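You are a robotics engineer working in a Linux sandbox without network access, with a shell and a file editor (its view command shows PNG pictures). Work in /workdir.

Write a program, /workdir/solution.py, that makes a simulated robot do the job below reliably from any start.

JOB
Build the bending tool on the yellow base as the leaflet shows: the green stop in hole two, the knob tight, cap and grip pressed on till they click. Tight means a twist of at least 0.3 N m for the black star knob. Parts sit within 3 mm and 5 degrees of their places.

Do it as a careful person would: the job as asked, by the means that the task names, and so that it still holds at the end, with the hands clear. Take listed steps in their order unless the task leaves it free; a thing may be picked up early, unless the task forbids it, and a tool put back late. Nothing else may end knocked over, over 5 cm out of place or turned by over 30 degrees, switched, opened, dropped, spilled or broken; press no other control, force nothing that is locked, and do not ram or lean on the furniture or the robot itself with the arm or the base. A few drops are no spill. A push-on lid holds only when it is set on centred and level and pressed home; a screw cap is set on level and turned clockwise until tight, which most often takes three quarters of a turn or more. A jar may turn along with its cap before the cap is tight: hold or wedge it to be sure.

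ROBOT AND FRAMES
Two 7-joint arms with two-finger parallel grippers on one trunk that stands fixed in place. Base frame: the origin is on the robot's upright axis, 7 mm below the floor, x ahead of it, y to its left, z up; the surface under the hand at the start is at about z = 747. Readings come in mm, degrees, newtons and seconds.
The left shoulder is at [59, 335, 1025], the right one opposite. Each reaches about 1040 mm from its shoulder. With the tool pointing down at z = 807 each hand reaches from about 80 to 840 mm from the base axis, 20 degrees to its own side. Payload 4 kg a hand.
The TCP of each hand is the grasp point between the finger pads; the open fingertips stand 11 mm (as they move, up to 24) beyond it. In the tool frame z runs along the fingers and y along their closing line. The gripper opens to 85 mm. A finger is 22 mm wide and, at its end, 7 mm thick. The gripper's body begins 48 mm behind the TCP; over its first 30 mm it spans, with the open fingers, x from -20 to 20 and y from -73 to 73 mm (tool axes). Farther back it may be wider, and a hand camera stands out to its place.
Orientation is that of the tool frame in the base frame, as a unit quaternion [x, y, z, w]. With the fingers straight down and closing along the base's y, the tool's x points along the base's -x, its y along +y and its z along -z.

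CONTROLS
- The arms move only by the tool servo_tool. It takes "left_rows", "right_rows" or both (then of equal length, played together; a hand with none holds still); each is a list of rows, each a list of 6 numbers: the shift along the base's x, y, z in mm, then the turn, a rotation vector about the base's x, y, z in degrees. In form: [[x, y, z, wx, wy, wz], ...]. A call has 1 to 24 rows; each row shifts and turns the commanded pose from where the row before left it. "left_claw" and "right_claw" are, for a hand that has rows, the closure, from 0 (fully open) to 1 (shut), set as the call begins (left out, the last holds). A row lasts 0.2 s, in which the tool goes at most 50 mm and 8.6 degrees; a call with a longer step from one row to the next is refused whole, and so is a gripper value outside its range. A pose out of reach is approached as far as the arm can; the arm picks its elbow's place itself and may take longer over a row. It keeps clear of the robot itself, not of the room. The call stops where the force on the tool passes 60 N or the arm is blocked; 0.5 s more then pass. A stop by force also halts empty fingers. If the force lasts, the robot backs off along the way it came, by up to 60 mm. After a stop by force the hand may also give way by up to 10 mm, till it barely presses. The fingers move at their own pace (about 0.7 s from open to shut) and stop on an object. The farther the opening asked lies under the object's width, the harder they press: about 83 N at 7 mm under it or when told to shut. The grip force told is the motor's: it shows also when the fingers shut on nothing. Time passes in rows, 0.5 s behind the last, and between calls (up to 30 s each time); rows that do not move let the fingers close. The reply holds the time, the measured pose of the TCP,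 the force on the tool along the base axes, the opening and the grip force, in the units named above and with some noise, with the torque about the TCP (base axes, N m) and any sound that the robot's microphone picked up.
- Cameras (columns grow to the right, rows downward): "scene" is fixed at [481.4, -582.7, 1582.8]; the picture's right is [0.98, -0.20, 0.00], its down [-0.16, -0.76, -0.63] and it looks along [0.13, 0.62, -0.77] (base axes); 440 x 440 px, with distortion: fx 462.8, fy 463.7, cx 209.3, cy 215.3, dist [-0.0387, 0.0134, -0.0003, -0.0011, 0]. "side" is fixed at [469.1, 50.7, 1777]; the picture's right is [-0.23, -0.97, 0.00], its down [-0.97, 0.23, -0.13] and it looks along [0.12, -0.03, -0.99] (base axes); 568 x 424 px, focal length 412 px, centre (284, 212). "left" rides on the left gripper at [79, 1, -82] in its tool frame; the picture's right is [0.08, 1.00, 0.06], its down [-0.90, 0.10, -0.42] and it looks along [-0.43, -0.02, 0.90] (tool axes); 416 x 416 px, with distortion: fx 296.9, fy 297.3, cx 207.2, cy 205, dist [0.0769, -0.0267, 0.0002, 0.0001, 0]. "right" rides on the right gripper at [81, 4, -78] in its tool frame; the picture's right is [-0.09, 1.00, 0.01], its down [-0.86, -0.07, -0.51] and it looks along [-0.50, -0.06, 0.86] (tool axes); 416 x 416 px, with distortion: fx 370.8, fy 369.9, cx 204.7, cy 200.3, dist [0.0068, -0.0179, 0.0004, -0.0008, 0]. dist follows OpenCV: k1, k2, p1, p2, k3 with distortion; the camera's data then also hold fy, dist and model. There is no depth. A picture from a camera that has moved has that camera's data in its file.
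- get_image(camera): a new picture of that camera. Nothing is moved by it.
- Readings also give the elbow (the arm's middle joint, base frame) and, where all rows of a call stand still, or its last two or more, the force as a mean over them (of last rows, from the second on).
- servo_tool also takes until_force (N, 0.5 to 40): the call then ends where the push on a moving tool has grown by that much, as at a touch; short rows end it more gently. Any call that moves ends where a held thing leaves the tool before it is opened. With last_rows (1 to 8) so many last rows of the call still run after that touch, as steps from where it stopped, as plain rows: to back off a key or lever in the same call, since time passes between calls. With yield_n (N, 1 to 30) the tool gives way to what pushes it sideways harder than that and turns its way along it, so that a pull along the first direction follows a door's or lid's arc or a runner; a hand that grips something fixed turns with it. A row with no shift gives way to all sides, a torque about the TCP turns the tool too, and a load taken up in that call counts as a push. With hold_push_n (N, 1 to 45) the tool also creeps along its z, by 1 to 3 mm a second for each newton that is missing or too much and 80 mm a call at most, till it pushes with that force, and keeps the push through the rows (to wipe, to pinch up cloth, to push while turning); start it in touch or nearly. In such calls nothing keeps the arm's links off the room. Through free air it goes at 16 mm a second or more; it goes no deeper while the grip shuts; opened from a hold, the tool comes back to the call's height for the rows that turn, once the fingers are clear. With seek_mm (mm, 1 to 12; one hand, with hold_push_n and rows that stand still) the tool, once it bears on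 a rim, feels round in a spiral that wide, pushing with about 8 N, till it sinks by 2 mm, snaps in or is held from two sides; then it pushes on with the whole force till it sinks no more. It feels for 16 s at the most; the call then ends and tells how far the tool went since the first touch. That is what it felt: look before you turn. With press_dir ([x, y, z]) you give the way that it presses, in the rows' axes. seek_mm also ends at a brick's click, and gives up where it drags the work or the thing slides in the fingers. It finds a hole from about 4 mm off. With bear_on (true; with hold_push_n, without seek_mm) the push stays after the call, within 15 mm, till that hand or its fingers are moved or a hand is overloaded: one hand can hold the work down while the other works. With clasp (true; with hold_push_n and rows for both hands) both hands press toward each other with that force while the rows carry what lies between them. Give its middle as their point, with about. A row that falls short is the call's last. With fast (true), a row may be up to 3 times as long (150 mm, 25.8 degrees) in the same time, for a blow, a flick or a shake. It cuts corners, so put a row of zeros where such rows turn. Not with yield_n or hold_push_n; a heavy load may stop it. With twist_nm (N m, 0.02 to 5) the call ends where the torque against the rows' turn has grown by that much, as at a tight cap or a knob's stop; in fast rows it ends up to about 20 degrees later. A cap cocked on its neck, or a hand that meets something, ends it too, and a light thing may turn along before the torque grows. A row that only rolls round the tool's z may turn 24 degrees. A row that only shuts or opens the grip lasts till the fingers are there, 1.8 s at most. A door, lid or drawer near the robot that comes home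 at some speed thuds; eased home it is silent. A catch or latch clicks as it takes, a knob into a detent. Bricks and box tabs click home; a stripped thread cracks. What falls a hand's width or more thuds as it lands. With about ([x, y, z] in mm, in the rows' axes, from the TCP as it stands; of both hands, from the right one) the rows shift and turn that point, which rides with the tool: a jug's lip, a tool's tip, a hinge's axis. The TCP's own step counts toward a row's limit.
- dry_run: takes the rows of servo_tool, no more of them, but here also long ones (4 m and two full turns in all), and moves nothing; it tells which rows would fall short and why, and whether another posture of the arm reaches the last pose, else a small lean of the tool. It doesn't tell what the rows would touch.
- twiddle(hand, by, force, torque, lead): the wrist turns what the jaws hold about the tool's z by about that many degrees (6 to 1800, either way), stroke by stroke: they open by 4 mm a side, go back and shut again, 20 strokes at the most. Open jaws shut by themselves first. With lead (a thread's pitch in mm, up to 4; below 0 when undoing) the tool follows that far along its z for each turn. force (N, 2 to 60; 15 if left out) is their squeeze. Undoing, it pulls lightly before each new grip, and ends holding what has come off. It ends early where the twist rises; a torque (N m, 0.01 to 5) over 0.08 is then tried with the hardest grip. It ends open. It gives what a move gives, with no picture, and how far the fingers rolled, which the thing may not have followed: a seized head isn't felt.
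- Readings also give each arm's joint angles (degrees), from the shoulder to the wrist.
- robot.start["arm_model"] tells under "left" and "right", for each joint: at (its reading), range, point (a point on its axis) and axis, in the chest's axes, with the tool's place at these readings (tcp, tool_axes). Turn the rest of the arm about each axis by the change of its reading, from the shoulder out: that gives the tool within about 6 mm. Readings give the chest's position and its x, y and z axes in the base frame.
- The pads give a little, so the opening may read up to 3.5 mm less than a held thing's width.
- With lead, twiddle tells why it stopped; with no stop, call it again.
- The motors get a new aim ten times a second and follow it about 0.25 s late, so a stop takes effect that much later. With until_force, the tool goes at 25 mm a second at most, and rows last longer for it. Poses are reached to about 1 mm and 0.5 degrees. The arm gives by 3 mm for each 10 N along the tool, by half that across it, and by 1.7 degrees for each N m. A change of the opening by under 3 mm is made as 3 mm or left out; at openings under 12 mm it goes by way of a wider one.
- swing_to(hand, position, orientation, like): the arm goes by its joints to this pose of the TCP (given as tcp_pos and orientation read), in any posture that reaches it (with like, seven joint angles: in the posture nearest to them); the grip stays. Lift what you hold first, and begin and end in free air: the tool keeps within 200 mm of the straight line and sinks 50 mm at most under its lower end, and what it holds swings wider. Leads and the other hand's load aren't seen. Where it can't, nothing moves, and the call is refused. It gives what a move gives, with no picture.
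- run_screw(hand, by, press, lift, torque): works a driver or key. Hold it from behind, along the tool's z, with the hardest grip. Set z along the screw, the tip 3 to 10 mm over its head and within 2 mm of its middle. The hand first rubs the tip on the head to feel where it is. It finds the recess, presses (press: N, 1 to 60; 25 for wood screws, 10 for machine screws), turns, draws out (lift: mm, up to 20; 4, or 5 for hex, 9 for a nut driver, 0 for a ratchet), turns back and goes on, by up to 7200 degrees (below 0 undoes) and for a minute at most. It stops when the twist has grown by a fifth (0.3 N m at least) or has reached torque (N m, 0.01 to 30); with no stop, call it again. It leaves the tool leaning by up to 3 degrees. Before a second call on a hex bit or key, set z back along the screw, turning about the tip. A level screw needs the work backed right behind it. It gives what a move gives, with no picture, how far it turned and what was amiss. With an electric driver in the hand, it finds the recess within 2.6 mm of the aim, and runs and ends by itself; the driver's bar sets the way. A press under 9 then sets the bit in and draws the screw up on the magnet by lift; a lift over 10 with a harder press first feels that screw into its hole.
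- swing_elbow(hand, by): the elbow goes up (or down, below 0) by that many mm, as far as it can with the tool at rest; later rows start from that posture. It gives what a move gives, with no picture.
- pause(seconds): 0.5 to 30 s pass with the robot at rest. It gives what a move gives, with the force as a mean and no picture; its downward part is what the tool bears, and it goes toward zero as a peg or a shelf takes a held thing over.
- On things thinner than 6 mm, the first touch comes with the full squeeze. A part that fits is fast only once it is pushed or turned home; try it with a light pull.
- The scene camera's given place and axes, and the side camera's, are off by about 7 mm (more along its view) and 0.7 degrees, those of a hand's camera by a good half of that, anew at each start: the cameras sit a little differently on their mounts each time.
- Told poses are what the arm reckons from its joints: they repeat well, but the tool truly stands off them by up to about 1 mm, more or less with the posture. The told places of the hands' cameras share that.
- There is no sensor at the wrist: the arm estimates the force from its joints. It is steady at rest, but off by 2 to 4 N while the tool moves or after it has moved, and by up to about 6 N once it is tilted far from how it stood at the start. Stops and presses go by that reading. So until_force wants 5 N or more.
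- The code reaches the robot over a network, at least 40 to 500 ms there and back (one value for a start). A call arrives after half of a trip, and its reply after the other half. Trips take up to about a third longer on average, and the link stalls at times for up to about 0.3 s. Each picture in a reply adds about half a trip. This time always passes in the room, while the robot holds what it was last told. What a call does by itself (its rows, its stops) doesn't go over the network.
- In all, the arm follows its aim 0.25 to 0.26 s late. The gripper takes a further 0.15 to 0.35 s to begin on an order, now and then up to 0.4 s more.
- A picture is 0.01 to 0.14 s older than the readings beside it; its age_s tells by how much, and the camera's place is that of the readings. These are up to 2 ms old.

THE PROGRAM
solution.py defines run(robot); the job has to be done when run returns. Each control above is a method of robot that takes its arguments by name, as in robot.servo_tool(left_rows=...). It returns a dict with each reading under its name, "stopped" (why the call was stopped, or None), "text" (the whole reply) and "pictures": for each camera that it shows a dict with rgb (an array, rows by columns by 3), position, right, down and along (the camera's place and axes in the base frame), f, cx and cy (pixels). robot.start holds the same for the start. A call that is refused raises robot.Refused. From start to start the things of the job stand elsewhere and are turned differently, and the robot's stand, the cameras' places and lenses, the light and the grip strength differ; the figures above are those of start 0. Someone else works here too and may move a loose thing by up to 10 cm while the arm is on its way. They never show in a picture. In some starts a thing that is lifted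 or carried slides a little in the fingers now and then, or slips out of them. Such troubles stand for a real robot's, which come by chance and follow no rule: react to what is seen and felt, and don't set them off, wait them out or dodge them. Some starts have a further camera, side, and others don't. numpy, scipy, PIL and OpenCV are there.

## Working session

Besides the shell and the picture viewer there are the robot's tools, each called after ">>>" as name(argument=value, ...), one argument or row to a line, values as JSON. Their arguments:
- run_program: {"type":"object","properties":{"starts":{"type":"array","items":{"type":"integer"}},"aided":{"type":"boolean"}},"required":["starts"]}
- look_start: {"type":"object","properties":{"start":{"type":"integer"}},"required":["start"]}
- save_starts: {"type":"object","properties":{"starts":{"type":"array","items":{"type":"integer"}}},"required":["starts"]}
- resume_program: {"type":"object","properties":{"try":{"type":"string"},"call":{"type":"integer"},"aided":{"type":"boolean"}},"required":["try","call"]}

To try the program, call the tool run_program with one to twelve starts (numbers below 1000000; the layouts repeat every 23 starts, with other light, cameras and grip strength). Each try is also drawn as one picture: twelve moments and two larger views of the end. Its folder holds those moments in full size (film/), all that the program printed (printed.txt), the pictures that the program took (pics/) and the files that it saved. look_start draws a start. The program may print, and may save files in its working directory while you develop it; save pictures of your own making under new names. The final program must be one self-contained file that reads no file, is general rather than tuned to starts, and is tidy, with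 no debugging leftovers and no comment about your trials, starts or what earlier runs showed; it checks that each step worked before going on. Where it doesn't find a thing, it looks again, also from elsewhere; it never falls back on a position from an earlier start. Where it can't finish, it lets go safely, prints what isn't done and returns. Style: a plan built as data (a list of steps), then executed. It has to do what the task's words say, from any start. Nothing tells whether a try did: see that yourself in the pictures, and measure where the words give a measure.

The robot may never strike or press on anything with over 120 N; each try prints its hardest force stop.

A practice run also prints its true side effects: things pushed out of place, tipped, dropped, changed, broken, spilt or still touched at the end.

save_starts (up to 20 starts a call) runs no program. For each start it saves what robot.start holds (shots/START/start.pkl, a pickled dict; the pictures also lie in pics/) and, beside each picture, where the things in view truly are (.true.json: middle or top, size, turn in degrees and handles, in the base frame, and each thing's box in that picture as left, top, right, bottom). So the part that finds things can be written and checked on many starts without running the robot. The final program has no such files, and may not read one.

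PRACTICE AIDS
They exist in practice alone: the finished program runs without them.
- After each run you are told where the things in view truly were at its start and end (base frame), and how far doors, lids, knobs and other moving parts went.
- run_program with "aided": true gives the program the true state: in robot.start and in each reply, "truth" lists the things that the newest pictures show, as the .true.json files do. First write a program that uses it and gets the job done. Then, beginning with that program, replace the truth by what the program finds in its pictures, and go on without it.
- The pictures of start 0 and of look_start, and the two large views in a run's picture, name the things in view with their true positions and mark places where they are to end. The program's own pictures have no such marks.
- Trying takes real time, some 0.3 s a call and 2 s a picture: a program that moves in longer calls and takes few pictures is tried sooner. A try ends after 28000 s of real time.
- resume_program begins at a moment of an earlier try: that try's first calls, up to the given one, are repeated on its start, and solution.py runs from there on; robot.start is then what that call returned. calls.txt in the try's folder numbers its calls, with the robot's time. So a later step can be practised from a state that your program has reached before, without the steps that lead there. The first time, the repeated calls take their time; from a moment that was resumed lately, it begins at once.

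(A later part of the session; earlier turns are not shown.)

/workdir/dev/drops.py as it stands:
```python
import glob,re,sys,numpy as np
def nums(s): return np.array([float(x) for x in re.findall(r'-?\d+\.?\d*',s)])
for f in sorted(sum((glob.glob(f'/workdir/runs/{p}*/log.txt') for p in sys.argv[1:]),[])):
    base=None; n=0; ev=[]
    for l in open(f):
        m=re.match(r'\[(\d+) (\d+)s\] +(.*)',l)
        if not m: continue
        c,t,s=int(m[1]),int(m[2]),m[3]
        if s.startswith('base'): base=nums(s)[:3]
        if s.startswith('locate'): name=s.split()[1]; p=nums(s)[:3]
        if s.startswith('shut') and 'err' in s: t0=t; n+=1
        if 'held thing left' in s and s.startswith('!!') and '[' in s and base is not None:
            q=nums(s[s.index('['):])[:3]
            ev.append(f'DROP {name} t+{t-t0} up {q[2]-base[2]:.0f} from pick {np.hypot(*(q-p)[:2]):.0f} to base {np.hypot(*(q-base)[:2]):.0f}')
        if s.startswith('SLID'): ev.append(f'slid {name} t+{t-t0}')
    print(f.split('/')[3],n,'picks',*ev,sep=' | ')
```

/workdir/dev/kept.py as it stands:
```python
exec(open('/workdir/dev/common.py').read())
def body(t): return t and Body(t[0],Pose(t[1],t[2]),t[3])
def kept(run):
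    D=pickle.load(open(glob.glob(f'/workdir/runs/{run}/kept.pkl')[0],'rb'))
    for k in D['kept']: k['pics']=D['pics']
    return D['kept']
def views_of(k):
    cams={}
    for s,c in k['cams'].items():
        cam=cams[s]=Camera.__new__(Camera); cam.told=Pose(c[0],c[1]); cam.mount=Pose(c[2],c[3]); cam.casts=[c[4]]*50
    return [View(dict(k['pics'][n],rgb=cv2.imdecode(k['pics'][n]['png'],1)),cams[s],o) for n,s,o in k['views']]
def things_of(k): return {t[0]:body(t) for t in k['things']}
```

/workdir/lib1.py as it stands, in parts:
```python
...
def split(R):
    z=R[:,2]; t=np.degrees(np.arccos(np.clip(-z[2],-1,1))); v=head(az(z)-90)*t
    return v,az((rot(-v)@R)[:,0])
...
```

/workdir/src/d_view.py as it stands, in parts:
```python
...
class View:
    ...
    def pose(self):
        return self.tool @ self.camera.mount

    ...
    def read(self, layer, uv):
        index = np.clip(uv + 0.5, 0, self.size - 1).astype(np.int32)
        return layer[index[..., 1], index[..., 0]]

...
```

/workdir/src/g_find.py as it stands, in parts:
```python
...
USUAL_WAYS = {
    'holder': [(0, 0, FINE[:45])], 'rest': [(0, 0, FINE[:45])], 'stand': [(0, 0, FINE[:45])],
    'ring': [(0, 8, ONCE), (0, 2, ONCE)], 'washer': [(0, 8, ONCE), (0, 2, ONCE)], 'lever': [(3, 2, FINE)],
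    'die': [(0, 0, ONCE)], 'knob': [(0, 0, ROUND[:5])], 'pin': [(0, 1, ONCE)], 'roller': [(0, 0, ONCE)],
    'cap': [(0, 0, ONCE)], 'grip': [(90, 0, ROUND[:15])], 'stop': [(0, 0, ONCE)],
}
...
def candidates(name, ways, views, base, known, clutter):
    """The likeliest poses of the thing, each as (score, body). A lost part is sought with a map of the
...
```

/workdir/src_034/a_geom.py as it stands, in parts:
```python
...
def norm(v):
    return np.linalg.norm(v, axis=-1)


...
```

>>> run_program(
  starts=[23,29,22,28,33,17,30,37,38,39,41,42],
  aided=true,
)

```text
start 23: the program ran to its end; ended at 1854 s after 1010 calls; force stops 0; side effects: none; picture: runs/036_start23/film.png
truly, at the start (base frame, mm): bar stop middle [656.0, 155.0, 781.0], turned 162.0 degrees; thrust ring middle [707.0, 258.0, 759.0], turned -24.0 degrees; bending lever middle [537.0, -74.0, 772.0], turned 124.0 degrees; forming die middle [841.0, -236.0, 759.0], turned 95.0 degrees; thick washer middle [533.0, 235.0, 758.0], turned 81.0 degrees; roller pin middle [464.0, 133.0, 770.0], turned -91.0 degrees; steel roller middle [707.0, 120.0, 757.0], turned -69.0 degrees; black star knob middle [737.0, -292.0, 759.0], turned -63.0 degrees; pin cap middle [678.0, -232.0, 754.0], turned -154.0 degrees; lever grip middle [562.0, 111.0, 760.0], turned -66.0 degrees; pin holder middle [620.0, 247.0, 755.0], turned -82.0 degrees
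truly, at the end (base frame, mm): bar stop middle [669.0, 54.0, 787.0], turned 114.0 degrees; thrust ring middle [692.0, 4.0, 771.0], turned 22.0 degrees; bending lever middle [711.0, -78.0, 805.0], turned -76.0 degrees; forming die middle [692.0, 4.0, 809.0], turned 88.0 degrees; thick washer middle [691.0, 4.0, 824.0], turned 25.0 degrees; roller pin middle [704.0, -47.0, 806.0], turned -27.0 degrees; steel roller middle [704.0, -48.0, 810.0], turned -94.0 degrees; black star knob middle [692.0, 4.0, 839.0], turned -140.0 degrees; pin cap middle [704.0, -48.0, 828.0], turned 179.0 degrees; lever grip middle [733.0, -167.0, 830.0], turned -92.0 degrees; head rail middle [742.0, -661.0, 764.0], turned -86.0 degrees; rail rest middle [742.0, -661.0, 753.0], turned -86.0 degrees
the cap is no longer where it was
The bending tool is built.

start 29: the program ran to its end; ended at 2200 s after 1082 calls; force stops 0; side effects: none; picture: runs/036_start29/film.png
truly, at the start (base frame, mm): bar stop middle [590.0, -99.0, 772.0], turned -142.0 degrees; thrust ring middle [679.0, 322.0, 746.0], turned -75.0 degrees; bending lever middle [787.0, -15.0, 771.0], turned -86.0 degrees; forming die middle [511.0, 70.0, 751.0], turned 150.0 degrees; thick washer middle [558.0, 202.0, 750.0], turned 134.0 degrees; roller pin middle [621.0, 233.0, 765.0], turned 29.0 degrees; steel roller middle [645.0, -291.0, 749.0], turned -66.0 degrees; black star knob middle [674.0, -129.0, 751.0], turned -162.0 degrees; pin cap middle [799.0, 330.0, 746.0], turned 80.0 degrees; lever grip middle [411.0, -36.0, 752.0], turned 47.0 degrees; pin holder middle [607.0, 269.0, 748.0], turned -36.0 degrees; plain baluster middle [661.0, -397.0, 831.0], turned -62.0 degrees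; twisted baluster middle [712.0, -370.0, 831.0], turned -62.0 degrees
truly, at the end (base frame, mm): bar stop middle [614.0, 91.0, 777.0], turned 160.0 degrees; thrust ring middle [627.0, 41.0, 762.0], turned -146.0 degrees; bending lever middle [635.0, -38.0, 794.0], turned -85.0 degrees; forming die middle [628.0, 41.0, 798.0], turned -171.0 degrees; thick washer middle [628.0, 41.0, 813.0], turned 86.0 degrees; roller pin middle [632.0, -8.0, 795.0], turned -50.0 degrees; steel roller middle [632.0, -9.0, 800.0], turned -53.0 degrees; black star knob middle [628.0, 41.0, 827.0], turned 25.0 degrees; pin cap middle [632.0, -9.0, 816.0], turned -6.0 degrees; lever grip middle [643.0, -124.0, 818.0], turned -173.0 degrees; head rail middle [553.0, -634.0, 757.0], turned -103.0 degrees; rail rest middle [553.0, -634.0, 746.0], turned -103.0 degrees; plain baluster middle [661.0, -397.0, 831.0], turned -62.0 degrees; twisted baluster middle [712.0, -370.0, 831.0], turned -62.0 degrees
the lever is no longer where it was
the grip has slipped in the fingers
The bending tool is built.

start 22: the program ran to its end; ended at 1838 s after 862 calls; force stops 0; side effects: none; picture: runs/036_start22/film.png
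truly, at the start (base frame, mm): bar stop middle [760.0, 231.0, 778.0], turned -162.0 degrees; thrust ring middle [659.0, 225.0, 757.0], turned 44.0 degrees; bending lever middle [762.0, -125.0, 779.0], turned -108.0 degrees; forming die middle [733.0, 116.0, 757.0], turned -13.0 degrees; thick washer middle [516.0, 127.0, 756.0], turned -53.0 degrees; roller pin middle [842.0, 238.0, 768.0], turned 16.0 degrees; steel roller middle [552.0, -258.0, 755.0], turned -4.0 degrees; black star knob middle [492.0, 40.0, 757.0], turned 180.0 degrees; pin cap middle [468.0, -199.0, 752.0], turned 92.0 degrees; lever grip middle [669.0, -106.0, 758.0], turned 28.0 degrees; plain baluster middle [605.0, -422.0, 836.0], turned -57.0 degrees; twisted baluster middle [557.0, -454.0, 836.0], turned -57.0 degrees; plain baluster middle [508.0, -486.0, 836.0], turned -57.0 degrees; bar stand middle [557.0, -454.0, 760.0], turned -57.0 degrees; lever rest middle [766.0, -158.0, 754.0], turned -100.0 degrees
truly, at the end (base frame, mm): bar stop middle [760.0, 231.0, 778.0], turned -162.0 degrees; thrust ring middle [608.0, -33.0, 769.0], turned 3.0 degrees; bending lever middle [602.0, -115.0, 802.0], turned -94.0 degrees; forming die middle [608.0, -33.0, 806.0], turned -28.0 degrees; thick washer middle [608.0, -32.0, 821.0], turned -87.0 degrees; roller pin middle [869.0, 149.0, 754.0], turned 82.0 degrees; steel roller middle [552.0, -258.0, 755.0], turned -4.0 degrees; black star knob middle [608.0, -33.0, 836.0], turned 29.0 degrees; pin cap middle [468.0, -199.0, 752.0], turned 92.0 degrees; lever grip middle [445.0, -53.0, 757.0], turned 150.0 degrees; plain baluster middle [508.0, -486.0, 836.0], turned -57.0 degrees; twisted baluster middle [557.0, -454.0, 836.0], turned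 -57.0 degrees; plain baluster middle [605.0, -422.0, 836.0], turned -57.0 degrees; head rail middle [436.0, -686.0, 763.0], turned -48.0 degrees; rail rest middle [436.0, -686.0, 752.0], turned -48.0 degrees; bar stand middle [557.0, -454.0, 760.0], turned -57.0 degrees
the left hand was stopped (stopped in row 6 (left hand): the held thing left the tool; the commanded pose is now the measured one)
neither hand can take the pin to its seat
neither hand can take the pin to its seat
neither hand can take the pin to its seat
neither hand can take the pin to its seat
neither hand can take the pin to its seat
neither hand can take the pin to its seat
neither hand can take the pin to its seat
Not done: fit the pin, fit the roller, press the cap, press the grip, fit the stop, straighten the lever

start 28: the program ran to its end; ended at 2203 s after 1148 calls; force stops 0; side effects: none; picture: runs/036_start28/film.png
truly, at the start (base frame, mm): bar stop middle [696.0, 325.0, 775.0], turned 94.0 degrees; thrust ring middle [625.0, 279.0, 752.0], turned -127.0 degrees; bending lever middle [831.0, -26.0, 776.0], turned -81.0 degrees; forming die middle [646.0, -104.0, 752.0], turned 116.0 degrees; thick washer middle [445.0, 248.0, 751.0], turned 110.0 degrees; roller pin middle [492.0, 19.0, 764.0], turned -28.0 degrees; steel roller middle [720.0, 173.0, 750.0], turned -117.0 degrees; black star knob middle [736.0, -91.0, 752.0], turned -80.0 degrees; pin cap middle [688.0, -212.0, 747.0], turned -148.0 degrees; lever grip middle [465.0, -149.0, 753.0], turned 63.0 degrees; pin holder middle [535.0, 264.0, 748.0], turned -80.0 degrees; plain baluster middle [719.0, -365.0, 830.0], turned -101.0 degrees; twisted baluster middle [775.0, -377.0, 830.0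], turned -101.0 degrees; lever rest middle [805.0, 21.0, 749.0], turned -74.0 degrees; bar stand middle [775.0, -377.0, 754.0], turned -101.0 degrees; plain baluster middle [832.0, -388.0, 830.0], turned -101.0 degrees
truly, at the end (base frame, mm): bar stop middle [631.0, 88.0, 781.0], turned 96.0 degrees; thrust ring middle [647.0, 33.0, 764.0], turned -162.0 degrees; bending lever middle [657.0, -53.0, 799.0], turned -84.0 degrees; forming die middle [647.0, 33.0, 804.0], turned 56.0 degrees; thick washer middle [648.0, 33.0, 820.0], turned 123.0 degrees; roller pin middle [653.0, -21.0, 800.0], turned -42.0 degrees; steel roller middle [653.0, -21.0, 805.0], turned -141.0 degrees; black star knob middle [647.0, 33.0, 835.0], turned -141.0 degrees; pin cap middle [653.0, -21.0, 823.0], turned -121.0 degrees; lever grip middle [667.0, -148.0, 826.0], turned 162.0 degrees; head rail middle [610.0, -604.0, 757.0], turned -61.0 degrees; rail rest middle [610.0, -604.0, 747.0], turned -61.0 degrees; plain baluster middle [719.0, -365.0, 830.0], turned -101.0 degrees; pin holder middle [535.0, 264.0, 748.0], turned -80.0 degrees
the left hand was stopped (stopped in row 6 (left hand): the held thing left the tool; the commanded pose is now the measured one)
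the left hand was stopped (stopped in row 6 (left hand): the held thing left the tool; the commanded pose is now the measured one)
the left hand was stopped (stopped in row 8 (left hand): the held thing left the tool; the commanded pose is now the measured one)
The bending tool is built.

start 33: the program ran to its end; ended at 2683 s after 1538 calls; force stops 0; side effects: none; picture: runs/036_start33/film.png
truly, at the start (base frame, mm): bar stop middle [626.0, 173.0, 776.0], turned -34.0 degrees; thrust ring middle [759.0, 308.0, 751.0], turned 136.0 degrees; bending lever middle [649.0, -122.0, 769.0], turned 14.0 degrees; forming die middle [676.0, 200.0, 756.0], turned 78.0 degrees; thick washer middle [600.0, 281.0, 755.0], turned -107.0 degrees; roller pin middle [694.0, 366.0, 767.0], turned 148.0 degrees; steel roller middle [481.0, -9.0, 754.0], turned 172.0 degrees; black star knob middle [498.0, 81.0, 756.0], turned 180.0 degrees; pin cap middle [756.0, -272.0, 751.0], turned -129.0 degrees; lever grip middle [630.0, -287.0, 757.0], turned 112.0 degrees
truly, at the end (base frame, mm): bar stop middle [626.0, 173.0, 776.0], turned -34.0 degrees; thrust ring middle [676.0, 69.0, 767.0], turned 76.0 degrees; bending lever middle [688.0, -9.0, 798.0], turned -81.0 degrees; forming die middle [676.0, 68.0, 803.0], turned -57.0 degrees; thick washer middle [597.0, 282.0, 755.0], turned -107.0 degrees; roller pin middle [694.0, 366.0, 767.0], turned 148.0 degrees; steel roller middle [481.0, -9.0, 754.0], turned 172.0 degrees; black star knob middle [498.0, 81.0, 756.0], turned 180.0 degrees; pin cap middle [756.0, -272.0, 751.0], turned -129.0 degrees; lever grip middle [630.0, -287.0, 757.0], turned 112.0 degrees; head rail middle [661.0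, -645.0, 762.0], turned -67.0 degrees; rail rest middle [661.0, -645.0, 752.0], turned -67.0 degrees; plain baluster middle [767.0, -389.0, 836.0], turned -33.0 degrees
the washer was not found
the washer was not found
the left hand was stopped (out of reach)
the washer was not found
the washer was not found
the washer was not found
the washer was not found
the washer was not found
the washer was not found
Not done: fit the washer, screw the knob, fit the pin, fit the roller, press the cap, press the grip, fit the stop, straighten the lever

start 17: the program ran to its end; ended at 1827 s after 908 calls; force stops 0; side effects: none; picture: runs/036_start17/film.png
truly, at the start (base frame, mm): bar stop middle [451.0, 137.0, 769.0], turned -45.0 degrees; thrust ring middle [746.0, 354.0, 749.0], turned 43.0 degrees; bending lever middle [753.0, -72.0, 762.0], turned -157.0 degrees; forming die middle [449.0, -97.0, 749.0], turned -104.0 degrees; thick washer middle [583.0, 330.0, 748.0], turned 92.0 degrees; roller pin middle [462.0, 262.0, 760.0], turned 147.0 degrees; steel roller middle [825.0, -173.0, 747.0], turned 179.0 degrees; black star knob middle [589.0, 410.0, 749.0], turned -47.0 degrees; pin cap middle [767.0, -213.0, 744.0], turned 74.0 degrees; lever grip middle [620.0, -38.0, 750.0], turned -12.0 degrees; plain baluster middle [656.0, -230.0, 829.0], turned -124.0 degrees; twisted baluster middle [703.0, -263.0, 829.0], turned -124.0 degrees; plain baluster middle [751.0, -296.0, 829.0], turned -124.0 degrees; pin holder middle [664.0, 342.0, 746.0], turned -82.0 degrees; bar stand middle [703.0, -263.0, 753.0], turned -124.0 degrees; lever rest middle [768.0, 113.0, 746.0], turned 124.0 degrees
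truly, at the end (base frame, mm): bar stop middle [451.0, 137.0, 769.0], turned -45.0 degrees; thrust ring middle [642.0, 99.0, 760.0], turned -68.0 degrees; bending lever middle [651.0, 22.0, 792.0], turned -83.0 degrees; forming die middle [642.0, 99.0, 796.0], turned -16.0 degrees; thick washer middle [642.0, 99.0, 810.0], turned 51.0 degrees; roller pin middle [458.0, 179.0, 746.0], turned 119.0 degrees; steel roller middle [825.0, -173.0, 747.0], turned 179.0 degrees; black star knob middle [642.0, 99.0, 824.0], turned 169.0 degrees; pin cap middle [767.0, -213.0, 744.0], turned 74.0 degrees; lever grip middle [492.0, 20.0, 750.0], turned -30.0 degrees; head rail middle [625.0, -547.0, 755.0], turned -101.0 degrees; rail rest middle [625.0, -547.0, 744.0], turned -101.0 degrees
the left hand was stopped (stopped in row 6 (left hand): the held thing left the tool; the commanded pose is now the measured one)
the fingers did not close on the pin
the fingers did not close on the pin
the fingers did not close on the pin
the fingers did not close on the pin
the fingers did not close on the pin
the left hand was stopped (stopped in row 5 (left hand): the held thing left the tool; the commanded pose is now the measured one)
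the fingers did not close on the pin
Not done: fit the pin, fit the roller, press the cap, press the grip, fit the stop, straighten the lever

start 30: the program ran to its end; ended at 1870 s after 899 calls; force stops 0; side effects: none; picture: runs/036_start30/film.png
truly, at the start (base frame, mm): bar stop middle [487.0, 86.0, 779.0], turned -52.0 degrees; thrust ring middle [764.0, 149.0, 756.0], turned 72.0 degrees; bending lever middle [816.0, -120.0, 780.0], turned -93.0 degrees; forming die middle [508.0, -353.0, 756.0], turned -6.0 degrees; thick washer middle [604.0, 236.0, 755.0], turned 57.0 degrees; roller pin middle [532.0, -82.0, 768.0], turned 31.0 degrees; steel roller middle [514.0, -155.0, 754.0], turned 160.0 degrees; black star knob middle [757.0, -241.0, 756.0], turned 10.0 degrees; pin cap middle [625.0, -223.0, 751.0], turned 70.0 degrees; lever grip middle [810.0, 56.0, 757.0], turned -129.0 degrees; pin holder middle [684.0, 193.0, 752.0], turned -119.0 degrees
truly, at the end (base frame, mm): bar stop middle [659.0, -16.0, 785.0], turned -140.0 degrees; thrust ring middle [666.0, -72.0, 769.0], turned 53.0 degrees; bending lever middle [661.0, -159.0, 804.0], turned -93.0 degrees; forming die middle [666.0, -72.0, 808.0], turned 2.0 degrees; thick washer middle [666.0, -72.0, 824.0], turned 92.0 degrees; roller pin middle [663.0, -127.0, 805.0], turned 20.0 degrees; steel roller middle [663.0, -127.0, 809.0], turned 142.0 degrees; black star knob middle [666.0, -72.0, 840.0], turned -159.0 degrees; pin cap middle [663.0, -127.0, 828.0], turned 79.0 degrees; lever grip middle [655.0, -254.0, 830.0], turned 117.0 degrees; plain baluster middle [577.0, -550.0, 835.0], turned -53.0 degrees; twisted baluster middle [623.0, -515.0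, 835.0], turned -53.0 degrees; plain baluster middle [670.0, -481.0, 835.0], turned -53.0 degrees; head rail middle [513.0, -733.0, 763.0], turned -34.0 degrees; bar stand middle [623.0, -515.0, 759.0], turned -53.0 degrees; rail rest middle [513.0, -733.0, 751.0], turned -34.0 degrees
The bending tool is built.

start 37: the program ran to its end; ended at 1672 s after 879 calls; force stops 0; side effects: none; picture: runs/036_start37/film.png
truly, at the start (base frame, mm): bar stop middle [471.0, 226.0, 767.0], turned 102.0 degrees; thrust ring middle [762.0, 174.0, 744.0], turned -95.0 degrees; bending lever middle [757.0, -77.0, 768.0], turned -96.0 degrees; forming die middle [465.0, 9.0, 744.0], turned 159.0 degrees; thick washer middle [578.0, 163.0, 743.0], turned -87.0 degrees; roller pin middle [727.0, 98.0, 756.0], turned -129.0 degrees; steel roller middle [471.0, -162.0, 742.0], turned 28.0 degrees; black star knob middle [647.0, 289.0, 744.0], turned -179.0 degrees; pin cap middle [415.0, -255.0, 739.0], turned -22.0 degrees; lever grip middle [667.0, -182.0, 745.0], turned -76.0 degrees; plain baluster middle [580.0, -399.0, 823.0], turned -104.0 degrees; twisted baluster middle [636.0, -413.0, 823.0], turned -104.0 degrees; plain baluster middle [693.0, -427.0, 823.0], turned -104.0 degrees; bar stand middle [636.0, -413.0, 747.0], turned -104.0 degrees; pin holder middle [670.0, 168.0, 741.0], turned -87.0 degrees
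truly, at the end (base frame, mm): bar stop middle [615.0, 17.0, 773.0], turned 114.0 degrees; thrust ring middle [624.0, -40.0, 757.0], turned 140.0 degrees; bending lever middle [623.0, -127.0, 792.0], turned -91.0 degrees; forming die middle [624.0, -40.0, 797.0], turned 26.0 degrees; thick washer middle [625.0, -39.0, 813.0], turned -104.0 degrees; roller pin middle [624.0, -94.0, 793.0], turned 149.0 degrees; steel roller middle [624.0, -94.0, 798.0], turned 13.0 degrees; black star knob middle [624.0, -40.0, 828.0], turned 160.0 degrees; pin cap middle [624.0, -95.0, 816.0], turned 68.0 degrees; lever grip middle [622.0, -223.0, 819.0], turned -155.0 degrees; plain baluster middle [580.0, -399.0, 823.0], turned -104.0 degrees; twisted baluster middle [636.0, -413.0, 823.0], turned -104.0 degrees; head rail middle [502.0, -729.0, 750.0], turned -136.0 degrees; rail rest middle [502.0, -728.0, 739.0], turned -136.0 degrees; plain baluster middle [693.0, -427.0, 823.0], turned -104.0 degrees; bar stand middle [636.0, -413.0, 747.0], turned -104.0 degrees
The bending tool is built.

start 38: the program ran to its end; ended at 2832 s after 1513 calls; force stops 0; side effects: none; picture: runs/036_start38/film.png
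truly, at the start (base frame, mm): bar stop middle [464.0, 263.0, 766.0], turned -104.0 degrees; thrust ring middle [685.0, 351.0, 745.0], turned -47.0 degrees; bending lever middle [781.0, 55.0, 761.0], turned -69.0 degrees; forming die middle [615.0, 240.0, 745.0], turned -173.0 degrees; thick washer middle [521.0, 372.0, 744.0], turned 79.0 degrees; roller pin middle [697.0, 460.0, 756.0], turned -154.0 degrees; steel roller middle [683.0, -78.0, 743.0], turned -118.0 degrees; black star knob middle [696.0, 191.0, 745.0], turned -96.0 degrees; pin cap middle [686.0, 10.0, 741.0], turned -124.0 degrees; lever grip middle [476.0, 142.0, 746.0], turned -31.0 degrees; plain baluster middle [647.0, -257.0, 825.0], turned -102.0 degrees; twisted baluster middle [704.0, -269.0, 825.0], turned -102.0 degrees; pin holder middle [603.0, 361.0, 742.0], turned -97.0 degrees; plain baluster middle [760.0, -281.0, 825.0], turned -102.0 degrees; bar stand middle [704.0, -269.0, 749.0], turned -102.0 degrees; lever rest middle [756.0, 50.0, 743.0], turned -91.0 degrees
truly, at the end (base frame, mm): bar stop middle [624.0, 177.0, 772.0], turned 144.0 degrees; thrust ring middle [635.0, 127.0, 757.0], turned 3.0 degrees; bending lever middle [639.0, 48.0, 789.0], turned -88.0 degrees; forming die middle [635.0, 126.0, 793.0], turned -115.0 degrees; thick washer middle [636.0, 127.0, 807.0], turned 120.0 degrees; roller pin middle [637.0, 77.0, 789.0], turned 32.0 degrees; steel roller middle [637.0, 77.0, 794.0], turned -141.0 degrees; black star knob middle [635.0, 126.0, 821.0], turned 109.0 degrees; pin cap middle [637.0, 77.0, 810.0], turned -105.0 degrees; lever grip middle [642.0, -39.0, 813.0], turned -143.0 degrees; head rail middle [561.0, -538.0, 752.0], turned -99.0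 degrees; rail rest middle [561.0, -538.0, 741.0], turned -99.0 degrees; pin holder middle [603.0, 361.0, 742.0], turned -97.0 degrees; plain baluster middle [647.0, -257.0, 825.0], turned -102.0 degrees
the left hand was stopped (stopped in row 6 (left hand): the held thing left the tool; the commanded pose is now the measured one)
the left hand was stopped (stopped in row 6 (left hand): the held thing left the tool; the commanded pose is now the measured one)
the left hand was stopped (stopped in row 8 (left hand): the held thing left the tool; the commanded pose is now the measured one)
the left hand was stopped (stopped in row 18 (left hand): the held thing left the tool; the commanded pose is now the measured one)
the left hand was stopped (stopped in row 8 (left hand): the held thing left the tool; the commanded pose is now the measured one)
The bending tool is built.

start 39: the program ran to its end; ended at 1583 s after 873 calls; force stops 0; side effects: none; picture: runs/036_start39/film.png
truly, at the start (base frame, mm): bar stop middle [544.0, 267.0, 779.0], turned 50.0 degrees; thrust ring middle [817.0, 266.0, 758.0], turned -65.0 degrees; bending lever middle [784.0, -109.0, 779.0], turned -107.0 degrees; forming die middle [409.0, 125.0, 758.0], turned -93.0 degrees; thick washer middle [655.0, 231.0, 757.0], turned 97.0 degrees; roller pin middle [629.0, -117.0, 769.0], turned 175.0 degrees; steel roller middle [500.0, -55.0, 756.0], turned -136.0 degrees; black star knob middle [690.0, -324.0, 758.0], turned -180.0 degrees; pin cap middle [679.0, -252.0, 753.0], turned 20.0 degrees; lever grip middle [528.0, 160.0, 759.0], turned -139.0 degrees; plain baluster middle [574.0, -440.0, 838.0], turned -76.0 degrees; twisted baluster middle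 [630.0, -426.0, 838.0], turned -76.0 degrees; plain baluster middle [686.0, -412.0, 838.0], turned -76.0 degrees; lever rest middle [747.0, -94.0, 755.0], turned -81.0 degrees; bar stand middle [630.0, -426.0, 762.0], turned -76.0 degrees
truly, at the end (base frame, mm): bar stop middle [627.0, 54.0, 784.0], turned -66.0 degrees; thrust ring middle [636.0, 3.0, 769.0], turned -75.0 degrees; bending lever middle [636.0, -77.0, 801.0], turned -90.0 degrees; forming die middle [636.0, 2.0, 806.0], turned -121.0 degrees; thick washer middle [637.0, 2.0, 820.0], turned 56.0 degrees; roller pin middle [637.0, -47.0, 802.0], turned 168.0 degrees; steel roller middle [637.0, -48.0, 807.0], turned -155.0 degrees; black star knob middle [636.0, 2.0, 834.0], turned -170.0 degrees; pin cap middle [637.0, -48.0, 823.0], turned 126.0 degrees; lever grip middle [637.0, -164.0, 826.0], turned -164.0 degrees; plain baluster middle [574.0, -440.0, 838.0], turned -76.0 degrees; twisted baluster middle [630.0, -426.0, 838.0], turned -76.0 degrees; head rail middle [536.0, -714.0, 765.0], turned -111.0 degrees; rail rest middle [536.0, -714.0, 754.0], turned -111.0 degrees; plain baluster middle [686.0, -412.0, 838.0], turned -76.0 degrees; bar stand middle [630.0, -426.0, 762.0], turned -76.0 degrees
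The bending tool is built.

start 41: the program ran to its end; ended at 1620 s after 957 calls; force stops 0; side effects: none; picture: runs/036_start41/film.png
truly, at the start (base frame, mm): bar stop middle [649.0, 282.0, 773.0], turned 0.0 degrees; thrust ring middle [709.0, 179.0, 750.0], turned -63.0 degrees; bending lever middle [765.0, -36.0, 774.0], turned -81.0 degrees; forming die middle [461.0, -108.0, 750.0], turned 152.0 degrees; thick washer middle [544.0, 94.0, 749.0], turned 133.0 degrees; roller pin middle [455.0, 103.0, 762.0], turned -57.0 degrees; steel roller middle [694.0, -289.0, 748.0], turned -29.0 degrees; black star knob middle [341.0, 58.0, 750.0], turned 101.0 degrees; pin cap middle [620.0, -191.0, 745.0], turned 52.0 degrees; lever grip middle [684.0, -153.0, 751.0], turned -26.0 degrees; plain baluster middle [554.0, -432.0, 828.0], turned -126.0 degrees; twisted baluster middle [601.0, -467.0, 828.0], turned -126.0 degrees; plain baluster middle [648.0, -501.0, 828.0], turned -126.0 degrees; bar stand middle [601.0, -467.0, 752.0], turned -126.0 degrees; pin holder middle [626.0, 137.0, 746.0], turned -63.0 degrees
truly, at the end (base frame, mm): bar stop middle [582.0, 11.0, 780.0], turned 1.0 degrees; thrust ring middle [597.0, -45.0, 763.0], turned -174.0 degrees; bending lever middle [603.0, -133.0, 798.0], turned -85.0 degrees; forming die middle [596.0, -45.0, 803.0], turned -155.0 degrees; thick washer middle [597.0, -45.0, 819.0], turned 125.0 degrees; roller pin middle [601.0, -101.0, 800.0], turned 40.0 degrees; steel roller middle [601.0, -101.0, 804.0], turned 106.0 degrees; black star knob middle [596.0, -45.0, 835.0], turned 85.0 degrees; pin cap middle [601.0, -101.0, 823.0], turned -156.0 degrees; lever grip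 middle [611.0, -230.0, 825.0], turned 94.0 degrees; plain baluster middle [554.0, -432.0, 828.0], turned -126.0 degrees; twisted baluster middle [601.0, -467.0, 828.0], turned -126.0 degrees; plain baluster middle [648.0, -501.0, 828.0], turned -126.0 degrees; head rail middle [535.0, -674.0, 756.0], turned -84.0 degrees; rail rest middle [535.0, -674.0, 745.0], turned -84.0 degrees; bar stand middle [601.0, -467.0, 752.0], turned -126.0 degrees
the right hand was stopped (stopped in row 1 (right hand): the held thing left the tool; the commanded pose is now the measured one)
The bending tool is built.

start 42: the program ran to its end; ended at 2211 s after 1114 calls; force stops 0; side effects: none; picture: runs/036_start42/film.png
truly, at the start (base frame, mm): bar stop middle [552.0, -109.0, 772.0], turned -132.0 degrees; thrust ring middle [848.0, 170.0, 749.0], turned -26.0 degrees; bending lever middle [805.0, -92.0, 773.0], turned -106.0 degrees; forming die middle [701.0, -176.0, 749.0], turned -3.0 degrees; thick washer middle [689.0, 254.0, 748.0], turned 48.0 degrees; roller pin middle [522.0, 75.0, 761.0], turned 131.0 degrees; steel roller middle [474.0, -49.0, 747.0], turned 176.0 degrees; black star knob middle [618.0, -277.0, 749.0], turned 31.0 degrees; pin cap middle [375.0, -215.0, 744.0], turned -43.0 degrees; lever grip middle [689.0, -304.0, 750.0], turned -155.0 degrees; plain baluster middle [654.0, -405.0, 828.0], turned -40.0 degrees; twisted baluster middle [617.0, -449.0, 828.0], turned -40.0 degrees; plain baluster middle [580.0, -494.0, 828.0], turned -40.0 degrees; pin holder middle [769.0, 212.0, 746.0], turned -117.0 degrees; bar stand middle [617.0, -449.0, 752.0], turned -40.0 degrees
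truly, at the end (base frame, mm): bar stop middle [648.0, 24.0, 778.0], turned 150.0 degrees; thrust ring middle [652.0, -32.0, 761.0], turned -91.0 degrees; bending lever middle [645.0, -117.0, 796.0], turned -95.0 degrees; forming die middle [653.0, -32.0, 800.0], turned 55.0 degrees; thick washer middle [653.0, -32.0, 816.0], turned 32.0 degrees; roller pin middle [648.0, -85.0, 797.0], turned -166.0 degrees; steel roller middle [648.0, -85.0, 802.0], turned 151.0 degrees; black star knob middle [653.0, -32.0, 831.0], turned -130.0 degrees; pin cap middle [648.0, -86.0, 820.0], turned 28.0 degrees; lever grip middle [637.0, -210.0, 822.0], turned 98.0 degrees; plain baluster middle [580.0, -494.0, 828.0], turned -40.0 degrees; twisted baluster middle [617.0, -449.0, 828.0], turned -40.0 degrees; head rail middle [452.0, -668.0, 756.0], turned -83.0 degrees; rail rest middle [452.0, -668.0, 744.0], turned -83.0 degrees; plain baluster middle [654.0, -405.0, 828.0], turned -40.0 degrees; bar stand middle [617.0, -449.0, 752.0], turned -40.0 degrees
the left hand was stopped (stopped in row 5 (left hand): the held thing left the tool; the commanded pose is now the measured one)
something is in the way of putting the grip down
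something is in the way of putting the grip down
the die is no longer where it was
The bending tool is built.
```

```bash
cd /workdir; ./lg 036_start22 640 770 "hover|parked|sight" | head -24; echo ------; ./lg 036_start17 590 720 "hover|parked|sight" | head -40
```

```text
644 locate pin [846.92 154.79 759.92] [-0.18 0.57 1.62] 103.50 0.43 [0.36] err [-0.6 -1.2 0.5] tilt 104
651 lever 0 -0.21 [-0.1 -0.11 0.08] 0.70 True err [-0.9 -0.3 0.3] tilt 1
651 askew -0.21
664 locate pin [846.97 155.1 759.91] [0.05 0.31 0.49] 103.50 0.42 [0.36] err [-0.6 -1.1 0.5] tilt 104
671 lever 0 -0.20 [-0.12 -0.11 0.1] 0.69 True err [-0.9 -0.3 0.3] tilt 1
671 uncover 0
671 SETBACK neither hand can take the pin to its seat 
675 == step 6 pin
682 lever 0 -0.23 [-0.1 -0.1 0.08] 0.67 True err [-0.9 -0.3 0.3] tilt 1
682 askew -0.23
695 locate pin [847.27 154.62 760.05] [0.3 -0.48 0.63] 103.50 0.42 [0.34] err [-0.3 -1.5 0.6] tilt 104
702 lever 0 -0.44 [-0.22 0.16 -0.13] 0.64 True err [-1.3 0. 0.1] tilt 1
702 uncover 0
702 SETBACK neither hand can take the pin to its seat 
706 == step 6 pin
713 lever 0 -0.21 [-0.11 -0.06 0.11] 0.74 True err [-0.9 -0.2 0.4] tilt 1
713 askew -0.21
726 locate pin [846.89 154.81 760.43] [-0.38 0.2 1.01] 103.50 0.43 [0.39] err [-0.7 -1.4 1.] tilt 104
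733 lever 0 -0.19 [-0.1 -0.09 0.08] 0.69 True err [-0.9 -0.3 0.3] tilt 1
733 uncover 0
733 SETBACK neither hand can take the pin to its seat 
737 == step 6 pin
744 lever 0 -0.25 [-0.14 -0.11 0.12] 0.71 True err [-1. -0.3 0.4] tilt 1
744 askew -0.25
------
596 found pin [485.38 193.19 751.27] 103.50 0.40 err [-0.5 0.3 0.1] tilt 104
609 locate pin [484.99 193.65 751.89] [-0.39 0.46 0.62] 103.50 0.51 [0.33] err [-0.5 -0. 0.8] tilt 104
616 lever 0 0.12 [0.01 0.13 -0.06] 0.75 True err [0.1 0.2 0.1] tilt 1
616 askew 0.12
631 locate pin [485.09 193.57 752.02] [0.1 -0.07 0.37] 103.50 0.51 [0.33] err [-0.5 0. 0.9] tilt 104
631 aside pin inf left cost 5.40 pick yaw 30 slant 11 [489. 45. 11. 45. 54.] place [608. 214. 752.] yaw -0 slant 11 [618. 32. 14. 67. 21.]
637 track 45 [-0.97 -0.43 0.] -0.45 0.56 err [-1.5 -0.3 0.5] tilt 104
640 track 15 [0.07 0.7 0.] 1.38 0.54 err [-1.2 -0. 0.5] tilt 104
644 SETBACK the fingers did not close on the pin 
648 == step 6 pin
655 lever 0 0.21 [0.04 -0.03 -0.01] 0.77 True err [0.2 0. 0.1] tilt 1
655 askew 0.21
668 locate pin [484.35 194.66 751.69] [0.16 0.82 0.05] 103.50 0.57 [0.36] err [0.1 -0.4 0.6] tilt 104
668 aside pin inf right cost 5.62 pick yaw 31 slant 2 [668. 25. 17. 65. -29.] place [616. -107. 752.] yaw 30 slant 1 [590. 36. 19. 52. -5.]
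674 track 45 [-0.4 -0.13 -0.] -0.16 0.36 err [-0.3 -0.5 0.5] tilt 104
677 track 15 [-0.39 -0.13 0.] 0.17 0.41 err [-0.7 -0.7 0.5] tilt 104
681 SETBACK the fingers did not close on the pin 
687 == step 6 pin
694 lever 0 0.19 [0.07 0.23 0.03] 0.62 True err [0.2 0.3 0.2] tilt 1
694 askew 0.19
708 locate pin [484.43 194.91 751.12] [0.88 0.51 -0.52] 103.50 0.42 [0.29] err [0.2 0.7 -0.] tilt 104
708 aside pin inf left cost 6.04 pick yaw -148 slant 2 [442. 49. 30. 34. -102.] place [586. -111. 752.] yaw -150 slant 1 [688. 22. 18. 70. -102.]
715 track 45 [0.03 -0.53 -0.] -0.37 0.44 err [0.2 0.3 0.5] tilt 104
718 track 15 [0.05 0. -0.] -0.18 0.50 err [0.2 0.4 0.5] tilt 104
```

```bash
cd /workdir && grep "base" runs/036_start33/log.txt | head -1 | cut -c1-300; ./lg 036_start33 380 720 "hover|parked|sight" | grep -A22 "step 4" | head -40
```

```text
[87 148s] base [676.    68.12 745.01] -81.23 0.94 base 0.00 leaflet 0.00 ring 0.67 grip 0.64 lever 0.63 die 0.61 cap 0.59 stop 0.59 holder 0.59 stand 0.55 washer 0.51 knob 0.50 roller 0.44 pin 0.32
516 == step 4 washer
530 found washer [480.47 -10.14 757.73] 0.00 0.50 err [-116.5 -292.1 5.6] tilt 0
543 locate washer [480.28 -9.32 757.65] [-0.19 0.82 -0.08] 0.00 0.34 [0.65] err [-116.7 -291.3 5.5] tilt 0
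657 SETBACK the washer was not found 
660 !! reach ['left_joint angles: [23.4, 62.0, -19.0, 1.1, 26.5, 98.8, -21.4]', 'left hand out of reach, approached as far as the arm can: row 9 (row 9: joint 4 at its en
660 SETBACK the left hand was stopped (out of reach) 
661 == step 4 washer
675 found washer [480.53 -10.21 757.48] 0.00 0.49 err [-116.5 -292.2 5.3] tilt 0
689 locate washer [480.45 -9.98 758.09] [-0.08 0.23 0.61] 0.00 0.33 [0.62] err [-116.5 -292. 5.9] tilt 0
```

```bash
cd /workdir && export OMP_NUM_THREADS=1; ./lg 036_start33 430 520 "hover|parked|sight" | tail -12; grep -n "^64[0-5] \|^ *64[0-5][:. ]" runs/036_start17/calls.txt | cut -c1-200; cat dev/see.py; python dev/see.py 036_start33 'locate_washer@[45]' 25 260 4
```

```text
512 SETBACK the washer was not found 
516 == step 4 washer
640:640 1172.2 s get_image
641:641 1174.6 s servo_tool
642:642 1175.8 s servo_tool
643:643 1177.0 s pause
644:644 1177.1 s get_image
645:645 1178.3 s pause
# see.py run regex [pad|full] [size] [cols]: overlays for the kept views whose tag matches
exec(open('/workdir/dev/kept.py').read())
import re
a=sys.argv+[None]*4; ims=[]
for run in a[1].split(','):
  for k in kept(run):
    if re.search(a[2],f"{k['tag']}@{k['call']}"):
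        for v in views_of(k):
            b=body(k['body']); ims.append(label(draw([b] if b else list(things_of(k).values()),v,int(a[4] or 300),None if a[3]=='full' or not b else int(a[3] or 25)),f"{run[-2:]} {k['tag']}@{k['call']}"))
show(ims,int(a[5] or 6))
```

View /workdir/pics/m.png

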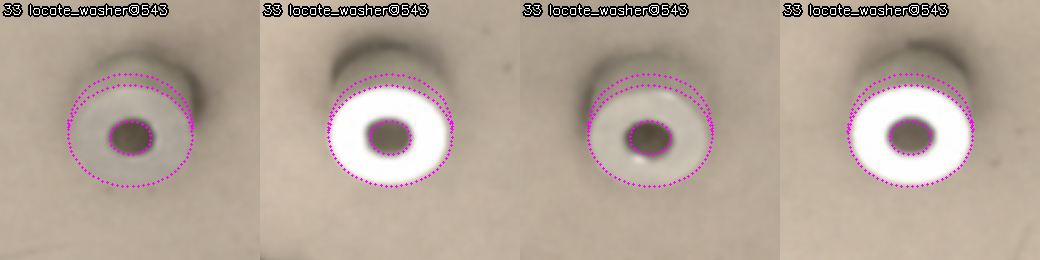

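```bash
cd /workdir && export OMP_NUM_THREADS=1; ./lg 036_start33 87 440 | grep -E "locate|found|SETB|step" | head -20; cat > dev/t10.py <<'EOF'
exec(open('/workdir/dev/kept.py').read())
import os
for d in sorted(sum((glob.glob('/workdir/runs/'+a) for a in sys.argv[2:]),[])):
    run=os.path.basename(d); k=[k for k in kept(run) if k['tag']=='stock']
    if not k: continue
    k=k[0]; V=views_of(k); T=things_of(k); out=[]
    for n in sys.argv[1].split(','):
        C=sorted(candidates(n,USUAL_WAYS[n],V,T['base'],[T['base'],T['leaflet']],None),key=lambda c:-c[0])[:3]
        def who(b):
            m=min(k['truth'],key=lambda m:norm((b.middle-k['truth'][m]['centre'])[:2])); return m if norm((b.middle-k['truth'][m]['centre'])[:2])<10 else '?'
        out.append(n+': '+' '.join(f"{who(b)} {s:.2f} z{b.bottom-T['base'].pose.p[2]:.0f}" for s,b in C))
    print(run,' | '.join(out),flush=True)
EOF
(python dev/t10.py washer,roller '036_start[12]*' '036_start4*' > /tmp/a.txt & python dev/t10.py washer,roller '036_start3*' > /tmp/b.txt; wait); cat /tmp/a.txt /tmp/b.txt
```

```text
87 == step 0 ring
94 locate ring [758.73 308.1 746.71] [-0.4 0.47 -0.66] 0.00 0.66 [0.72] err [-0.3 0.1 -0.5] tilt 0
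136 == step 1 lever
143 locate die [676.86 199.65 745.55] [0.25 -0.2 1.11] 0.00 0.62 [0.72] err [0.9 -0.4 0.9] tilt 0
150 locate stop [626.85 172.64 744.74] [0.11 -0.45 0.1] 0.00 0.64 [0.73] err [0.9 -0.4 0.8] tilt 0
161 locate lever [570.71 -141.98 746.41] [-0.32 -0.53 0.1] 4.70 0.69 [0.72] err [-0.3 -1. 0.1] tilt 5
195 locate lever [610.58 -169.55 746.11] [0.46 -0.05 -0.17] 4.87 0.67 [0.81] err [0.4 0.1 -0.4] tilt 5
249 == step 2 lever
310 == step 3 die
317 locate die [676.09 200.21 744.31] [-0.77 0.57 -0.7] 0.00 0.63 [0.72] err [0.1 0.2 -0.4] tilt 0
361 == step 4 washer
368 locate washer [479.94 -9.08 757.67] [-0.94 0.1 -1.41] 0.00 0.36 [0.63] err [-117. -291.1 5.5] tilt 0
383 found washer [477.4 -7.09 746.95] 0.00 0.41 err [-119.6 -289.1 -5.2] tilt 0
397 locate washer [477.48 -7.28 747.43] [0.08 -0.18 0.49] 0.00 0.31 [0.49] err [-119.5 -289.3 -4.7] tilt 0
036_start17 washer: washer 0.48 z8 roller 0.48 z13 ? 0.18 z-1 | roller: roller 0.48 z0 washer 0.41 z-5 ? 0.18 z1
036_start22 washer: washer 0.55 z9 roller 0.27 z12 cap 0.18 z-1 | roller: washer 0.49 z-5 roller 0.42 z-0 ? 0.14 z-2
036_start23 washer: washer 0.63 z9 roller 0.32 z14 ? 0.15 z1 | roller: washer 0.57 z-4 roller 0.46 z-0 pin 0.16 z-2
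036_start28 washer: washer 0.65 z9 roller 0.39 z14 pin 0.19 z1 | roller: roller 0.56 z-0 washer 0.54 z-6 pin 0.18 z1
036_start29 washer: washer 0.57 z7 roller 0.36 z14 stop 0.25 z7 | roller: washer 0.48 z-6 roller 0.42 z-1 stop 0.21 z2
036_start41 washer: washer 0.64 z9 roller 0.48 z15 stop 0.21 z2 | roller: roller 0.56 z-0 washer 0.53 z-6 stop 0.23 z3
036_start42 washer: washer 0.58 z9 roller 0.41 z13 pin 0.19 z0 | roller: roller 0.57 z-1 washer 0.49 z-5 pin 0.18 z0
036_start30 washer: washer 0.64 z9 roller 0.30 z4 stop 0.16 z10 | roller: washer 0.51 z-4 roller 0.50 z-0 stop 0.20 z-3
036_start33 washer: roller 0.52 z14 washer 0.48 z7 knob 0.20 z14 | roller: roller 0.44 z0 washer 0.42 z-6 knob 0.19 z-2
036_start37 washer: washer 0.55 z8 roller 0.29 z14 die 0.26 z18 | roller: washer 0.47 z-7 roller 0.34 z-0 die 0.22 z2
036_start38 washer: washer 0.64 z8 roller 0.28 z6 ? 0.19 z5 | roller: washer 0.51 z-6 roller 0.50 z-1 ? 0.23 z3
036_start39 washer: washer 0.65 z8 roller 0.49 z12 ? 0.20 z-9 | roller: roller 0.62 z-0 washer 0.53 z-5 ? 0.17 z1
```

```bash
cd /workdir && export OMP_NUM_THREADS=1; python dev/drops.py 036 | cut -c1-420; for r in 38 28 42; do echo "## $r"; W=175 ./lg 036_start$r 0 9999 | grep -E "SETB|!! (re)|HEAVY|heel|SLID|poke (1|6|15) |aside|found|Error|File|press\+"; done
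```

```text
036_start17 | 9 | picks | DROP pin t+10 up 217 from pick 104 to base 140 | DROP pin t+4 up 71 from pick 25 to base 197
036_start22 | 7 | picks | DROP pin t+13 up 222 from pick 112 to base 246
036_start23 | 11 | picks
036_start28 | 16 | picks | DROP roller t+2 up 53 from pick 2 to base 158 | DROP roller t+2 up 53 from pick 1 to base 159 | DROP grip t+10 up 153 from pick 107 to base 196
036_start29 | 15 | picks | DROP grip t+124 up 27 from pick 51 to base 239 | slid grip t+25
036_start30 | 12 | picks | slid lever t+8
036_start33 | 6 | picks
036_start37 | 12 | picks
036_start38 | 24 | picks | DROP pin t+7 up 195 from pick 0 to base 339 | DROP pin t+7 up 88 from pick 31 to base 309 | DROP cap t+4 up 87 from pick 2 to base 128 | DROP cap t+15 up 44 from pick 108 to base 290 | DROP cap t+7 up 105 from pick 140 to base 135
036_start39 | 12 | picks
036_start41 | 14 | picks | slid lever t+5 | slid lever t+12 | DROP knob t+3 up 60 from pick 0 to base 276
036_start42 | 14 | picks | DROP ring t+5 up 78 from pick 4 to base 279
## 38
552 SETBACK the left hand was stopped (stopped in row 6 (left hand): the held thing left the tool) 
571 found pin [672.93 453.69 746.34] 103.50 0.30 err [0.2 -0.1 -1.8] tilt 104
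607 aside pin inf left cost 5.75 pick yaw 14 slant 2 [590. 35. 20. 51. 17.] place [535. -138. 748.] yaw 30 slant 1 [664. 26. 18. 65. 87.]
646 aside pin inf left cost 3.25 pick yaw -151 slant 38 [643. 23. 58. 70. -58.] place [577. -146. 734.] yaw 30 slant 66 [694. 6. 80. 89. 125.]
663 SETBACK the left hand was stopped (stopped in row 6 (left hand): the held thing left the tool) 
682 found pin [859.09 -271.17 775.12] 103.50 0.25 err [302.7 -94.8 26.9] tilt 104
701 found pin [557.02 -172.16 748.26] 103.50 0.24 err [1.7 -5.2 0.1] tilt 104
736 aside pin inf left cost 3.23 pick yaw -161 slant 38 [646. 23. 60. 66. -66.] place [577. -146. 734.] yaw 30 slant 66 [694. 6. 80. 89. 125.]
905 SETBACK the left hand was stopped (stopped in row 8 (left hand): the held thing left the tool) 
923 found cap [719.28 8.34 747.72] 180.00 0.92 err [0.3 -0.7 0.1] tilt 180
1001 aside cap inf left cost 8.71 pick yaw 180 slant 37 [560. 32. 84. 31. -78.] place [404. -181. 745.] yaw -150 slant 54 [696. 9. 32. 88. -124.]
1038 aside cap inf left cost 3.06 pick yaw -150 slant 30 [634. 26. 47. 71. -54.] place [515. -119. 734.] yaw 45 slant 60 [712. 3. 67. 99. 126.]
1057 SETBACK the left hand was stopped (stopped in row 18 (left hand): the held thing left the tool) 
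1075 found cap [539.87 -103.11 747.55] 180.00 0.86 err [139.9 77.9 -48.] tilt 90
1139 aside cap inf left cost 7.13 pick yaw -149 slant 36 [622. 26. 58. 67. -58.] place [430. -89. 745.] yaw -150 slant 54 [673. 13. 29. 88. -132.]
1176 aside cap inf left cost 2.59 pick yaw -151 slant 30 [550. 35. 55. 60. -47.] place [515. -119. 734.] yaw 45 slant 60 [712. 3. 67. 99. 126.]
1230 SETBACK the left hand was stopped (stopped in row 8 (left hand): the held thing left the tool) 
1249 found cap [598.42 -101.76 732.82] 0.00 0.91 err [-0.6 -0.8 -1.6] tilt 0
1348 aside grip 3.40 left cost 2.50 pick yaw -31 slant 0 [462. 47. 26. 36. 17.] place [496. 59. 746.] yaw -120 slant 0 [521. 42. 22. 43. -66.]
1409 poke 1 10.63 [1.24 -0.1 33.13] [0.3 1.4 1.2]
## 28
148 aside die inf right cost 0.41 pick yaw 46 slant 0 [633. 30. 18. 60. 14.] place [564. -127. 739.] yaw 0 slant 0 [548. 40. 21. 47. -38.]
203 aside lever inf right cost 5.16 pick yaw 9 slant 32 [648. 27. 34. 31. -29.] place [797. -121. 741.] yaw -33 slant 32 [502. 40. 83. 32. -114.]
667 SETBACK the left hand was stopped (stopped in row 6 (left hand): the held thing left the tool) 
685 found roller [719.55 172.92 738.64] 0.00 0.87 err [0.6 -0.1 -1.] tilt 0
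733 SETBACK the left hand was stopped (stopped in row 6 (left hand): the held thing left the tool) 
751 found roller [719.12 173.13 738.42] 0.00 0.85 err [0.1 0.1 -1.2] tilt 0
926 SETBACK the left hand was stopped (stopped in row 8 (left hand): the held thing left the tool) 
1001 found grip [398.63 93.63 752.23] 90.00 0.85 err [0.5 -0.5 -0.8] tilt 90
1068 poke 1 9.12 [0.78 -0.33 35.27] [1.5 1.3 -1.3]
## 42
111 SETBACK the left hand was stopped (stopped in row 5 (left hand): the held thing left the tool) 
129 found ring [848.45 171.82 744.58] 0.00 0.57 err [-0.5 0.8 -0.3] tilt 0
218 aside grip inf right cost 2.75 pick yaw 25 slant 0 [633. 30. 18. 60. 12.] place [436. 10. 750.] yaw 30 slant 0 [478. 46. 25. 38. -35.]
244 SETBACK something is in the way of putting the grip down 
250 SETBACK something is in the way of putting the grip down 
285 aside lever 5.36 right cost 2.50 pick yaw -16 slant 24 [627. 31. 41. 43. -59.] place [443. 344. 739.] yaw 8 slant 24 [541. 39. 57. 35. -93.]
393 SETBACK the die is no longer where it was 
412 found die [770.85 -112.53 738.01] 0.00 0.88 err [0.8 1.5 1.3] tilt 0
914 found grip [424.62 57.34 750.51] 90.00 0.89 err [0.1 1. 0.5] tilt 90
962 poke 1 12.72 [1.1 0.29 38.28] [-1. -0.1 1.3]
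977 poke 6 12.62 [2.2 -0.41 38.18] [-1.7 1.6 0.9]
1004 poke 15 12.42 [2.9 -0.61 37.98] [-2.1 1.9 1.3]
```

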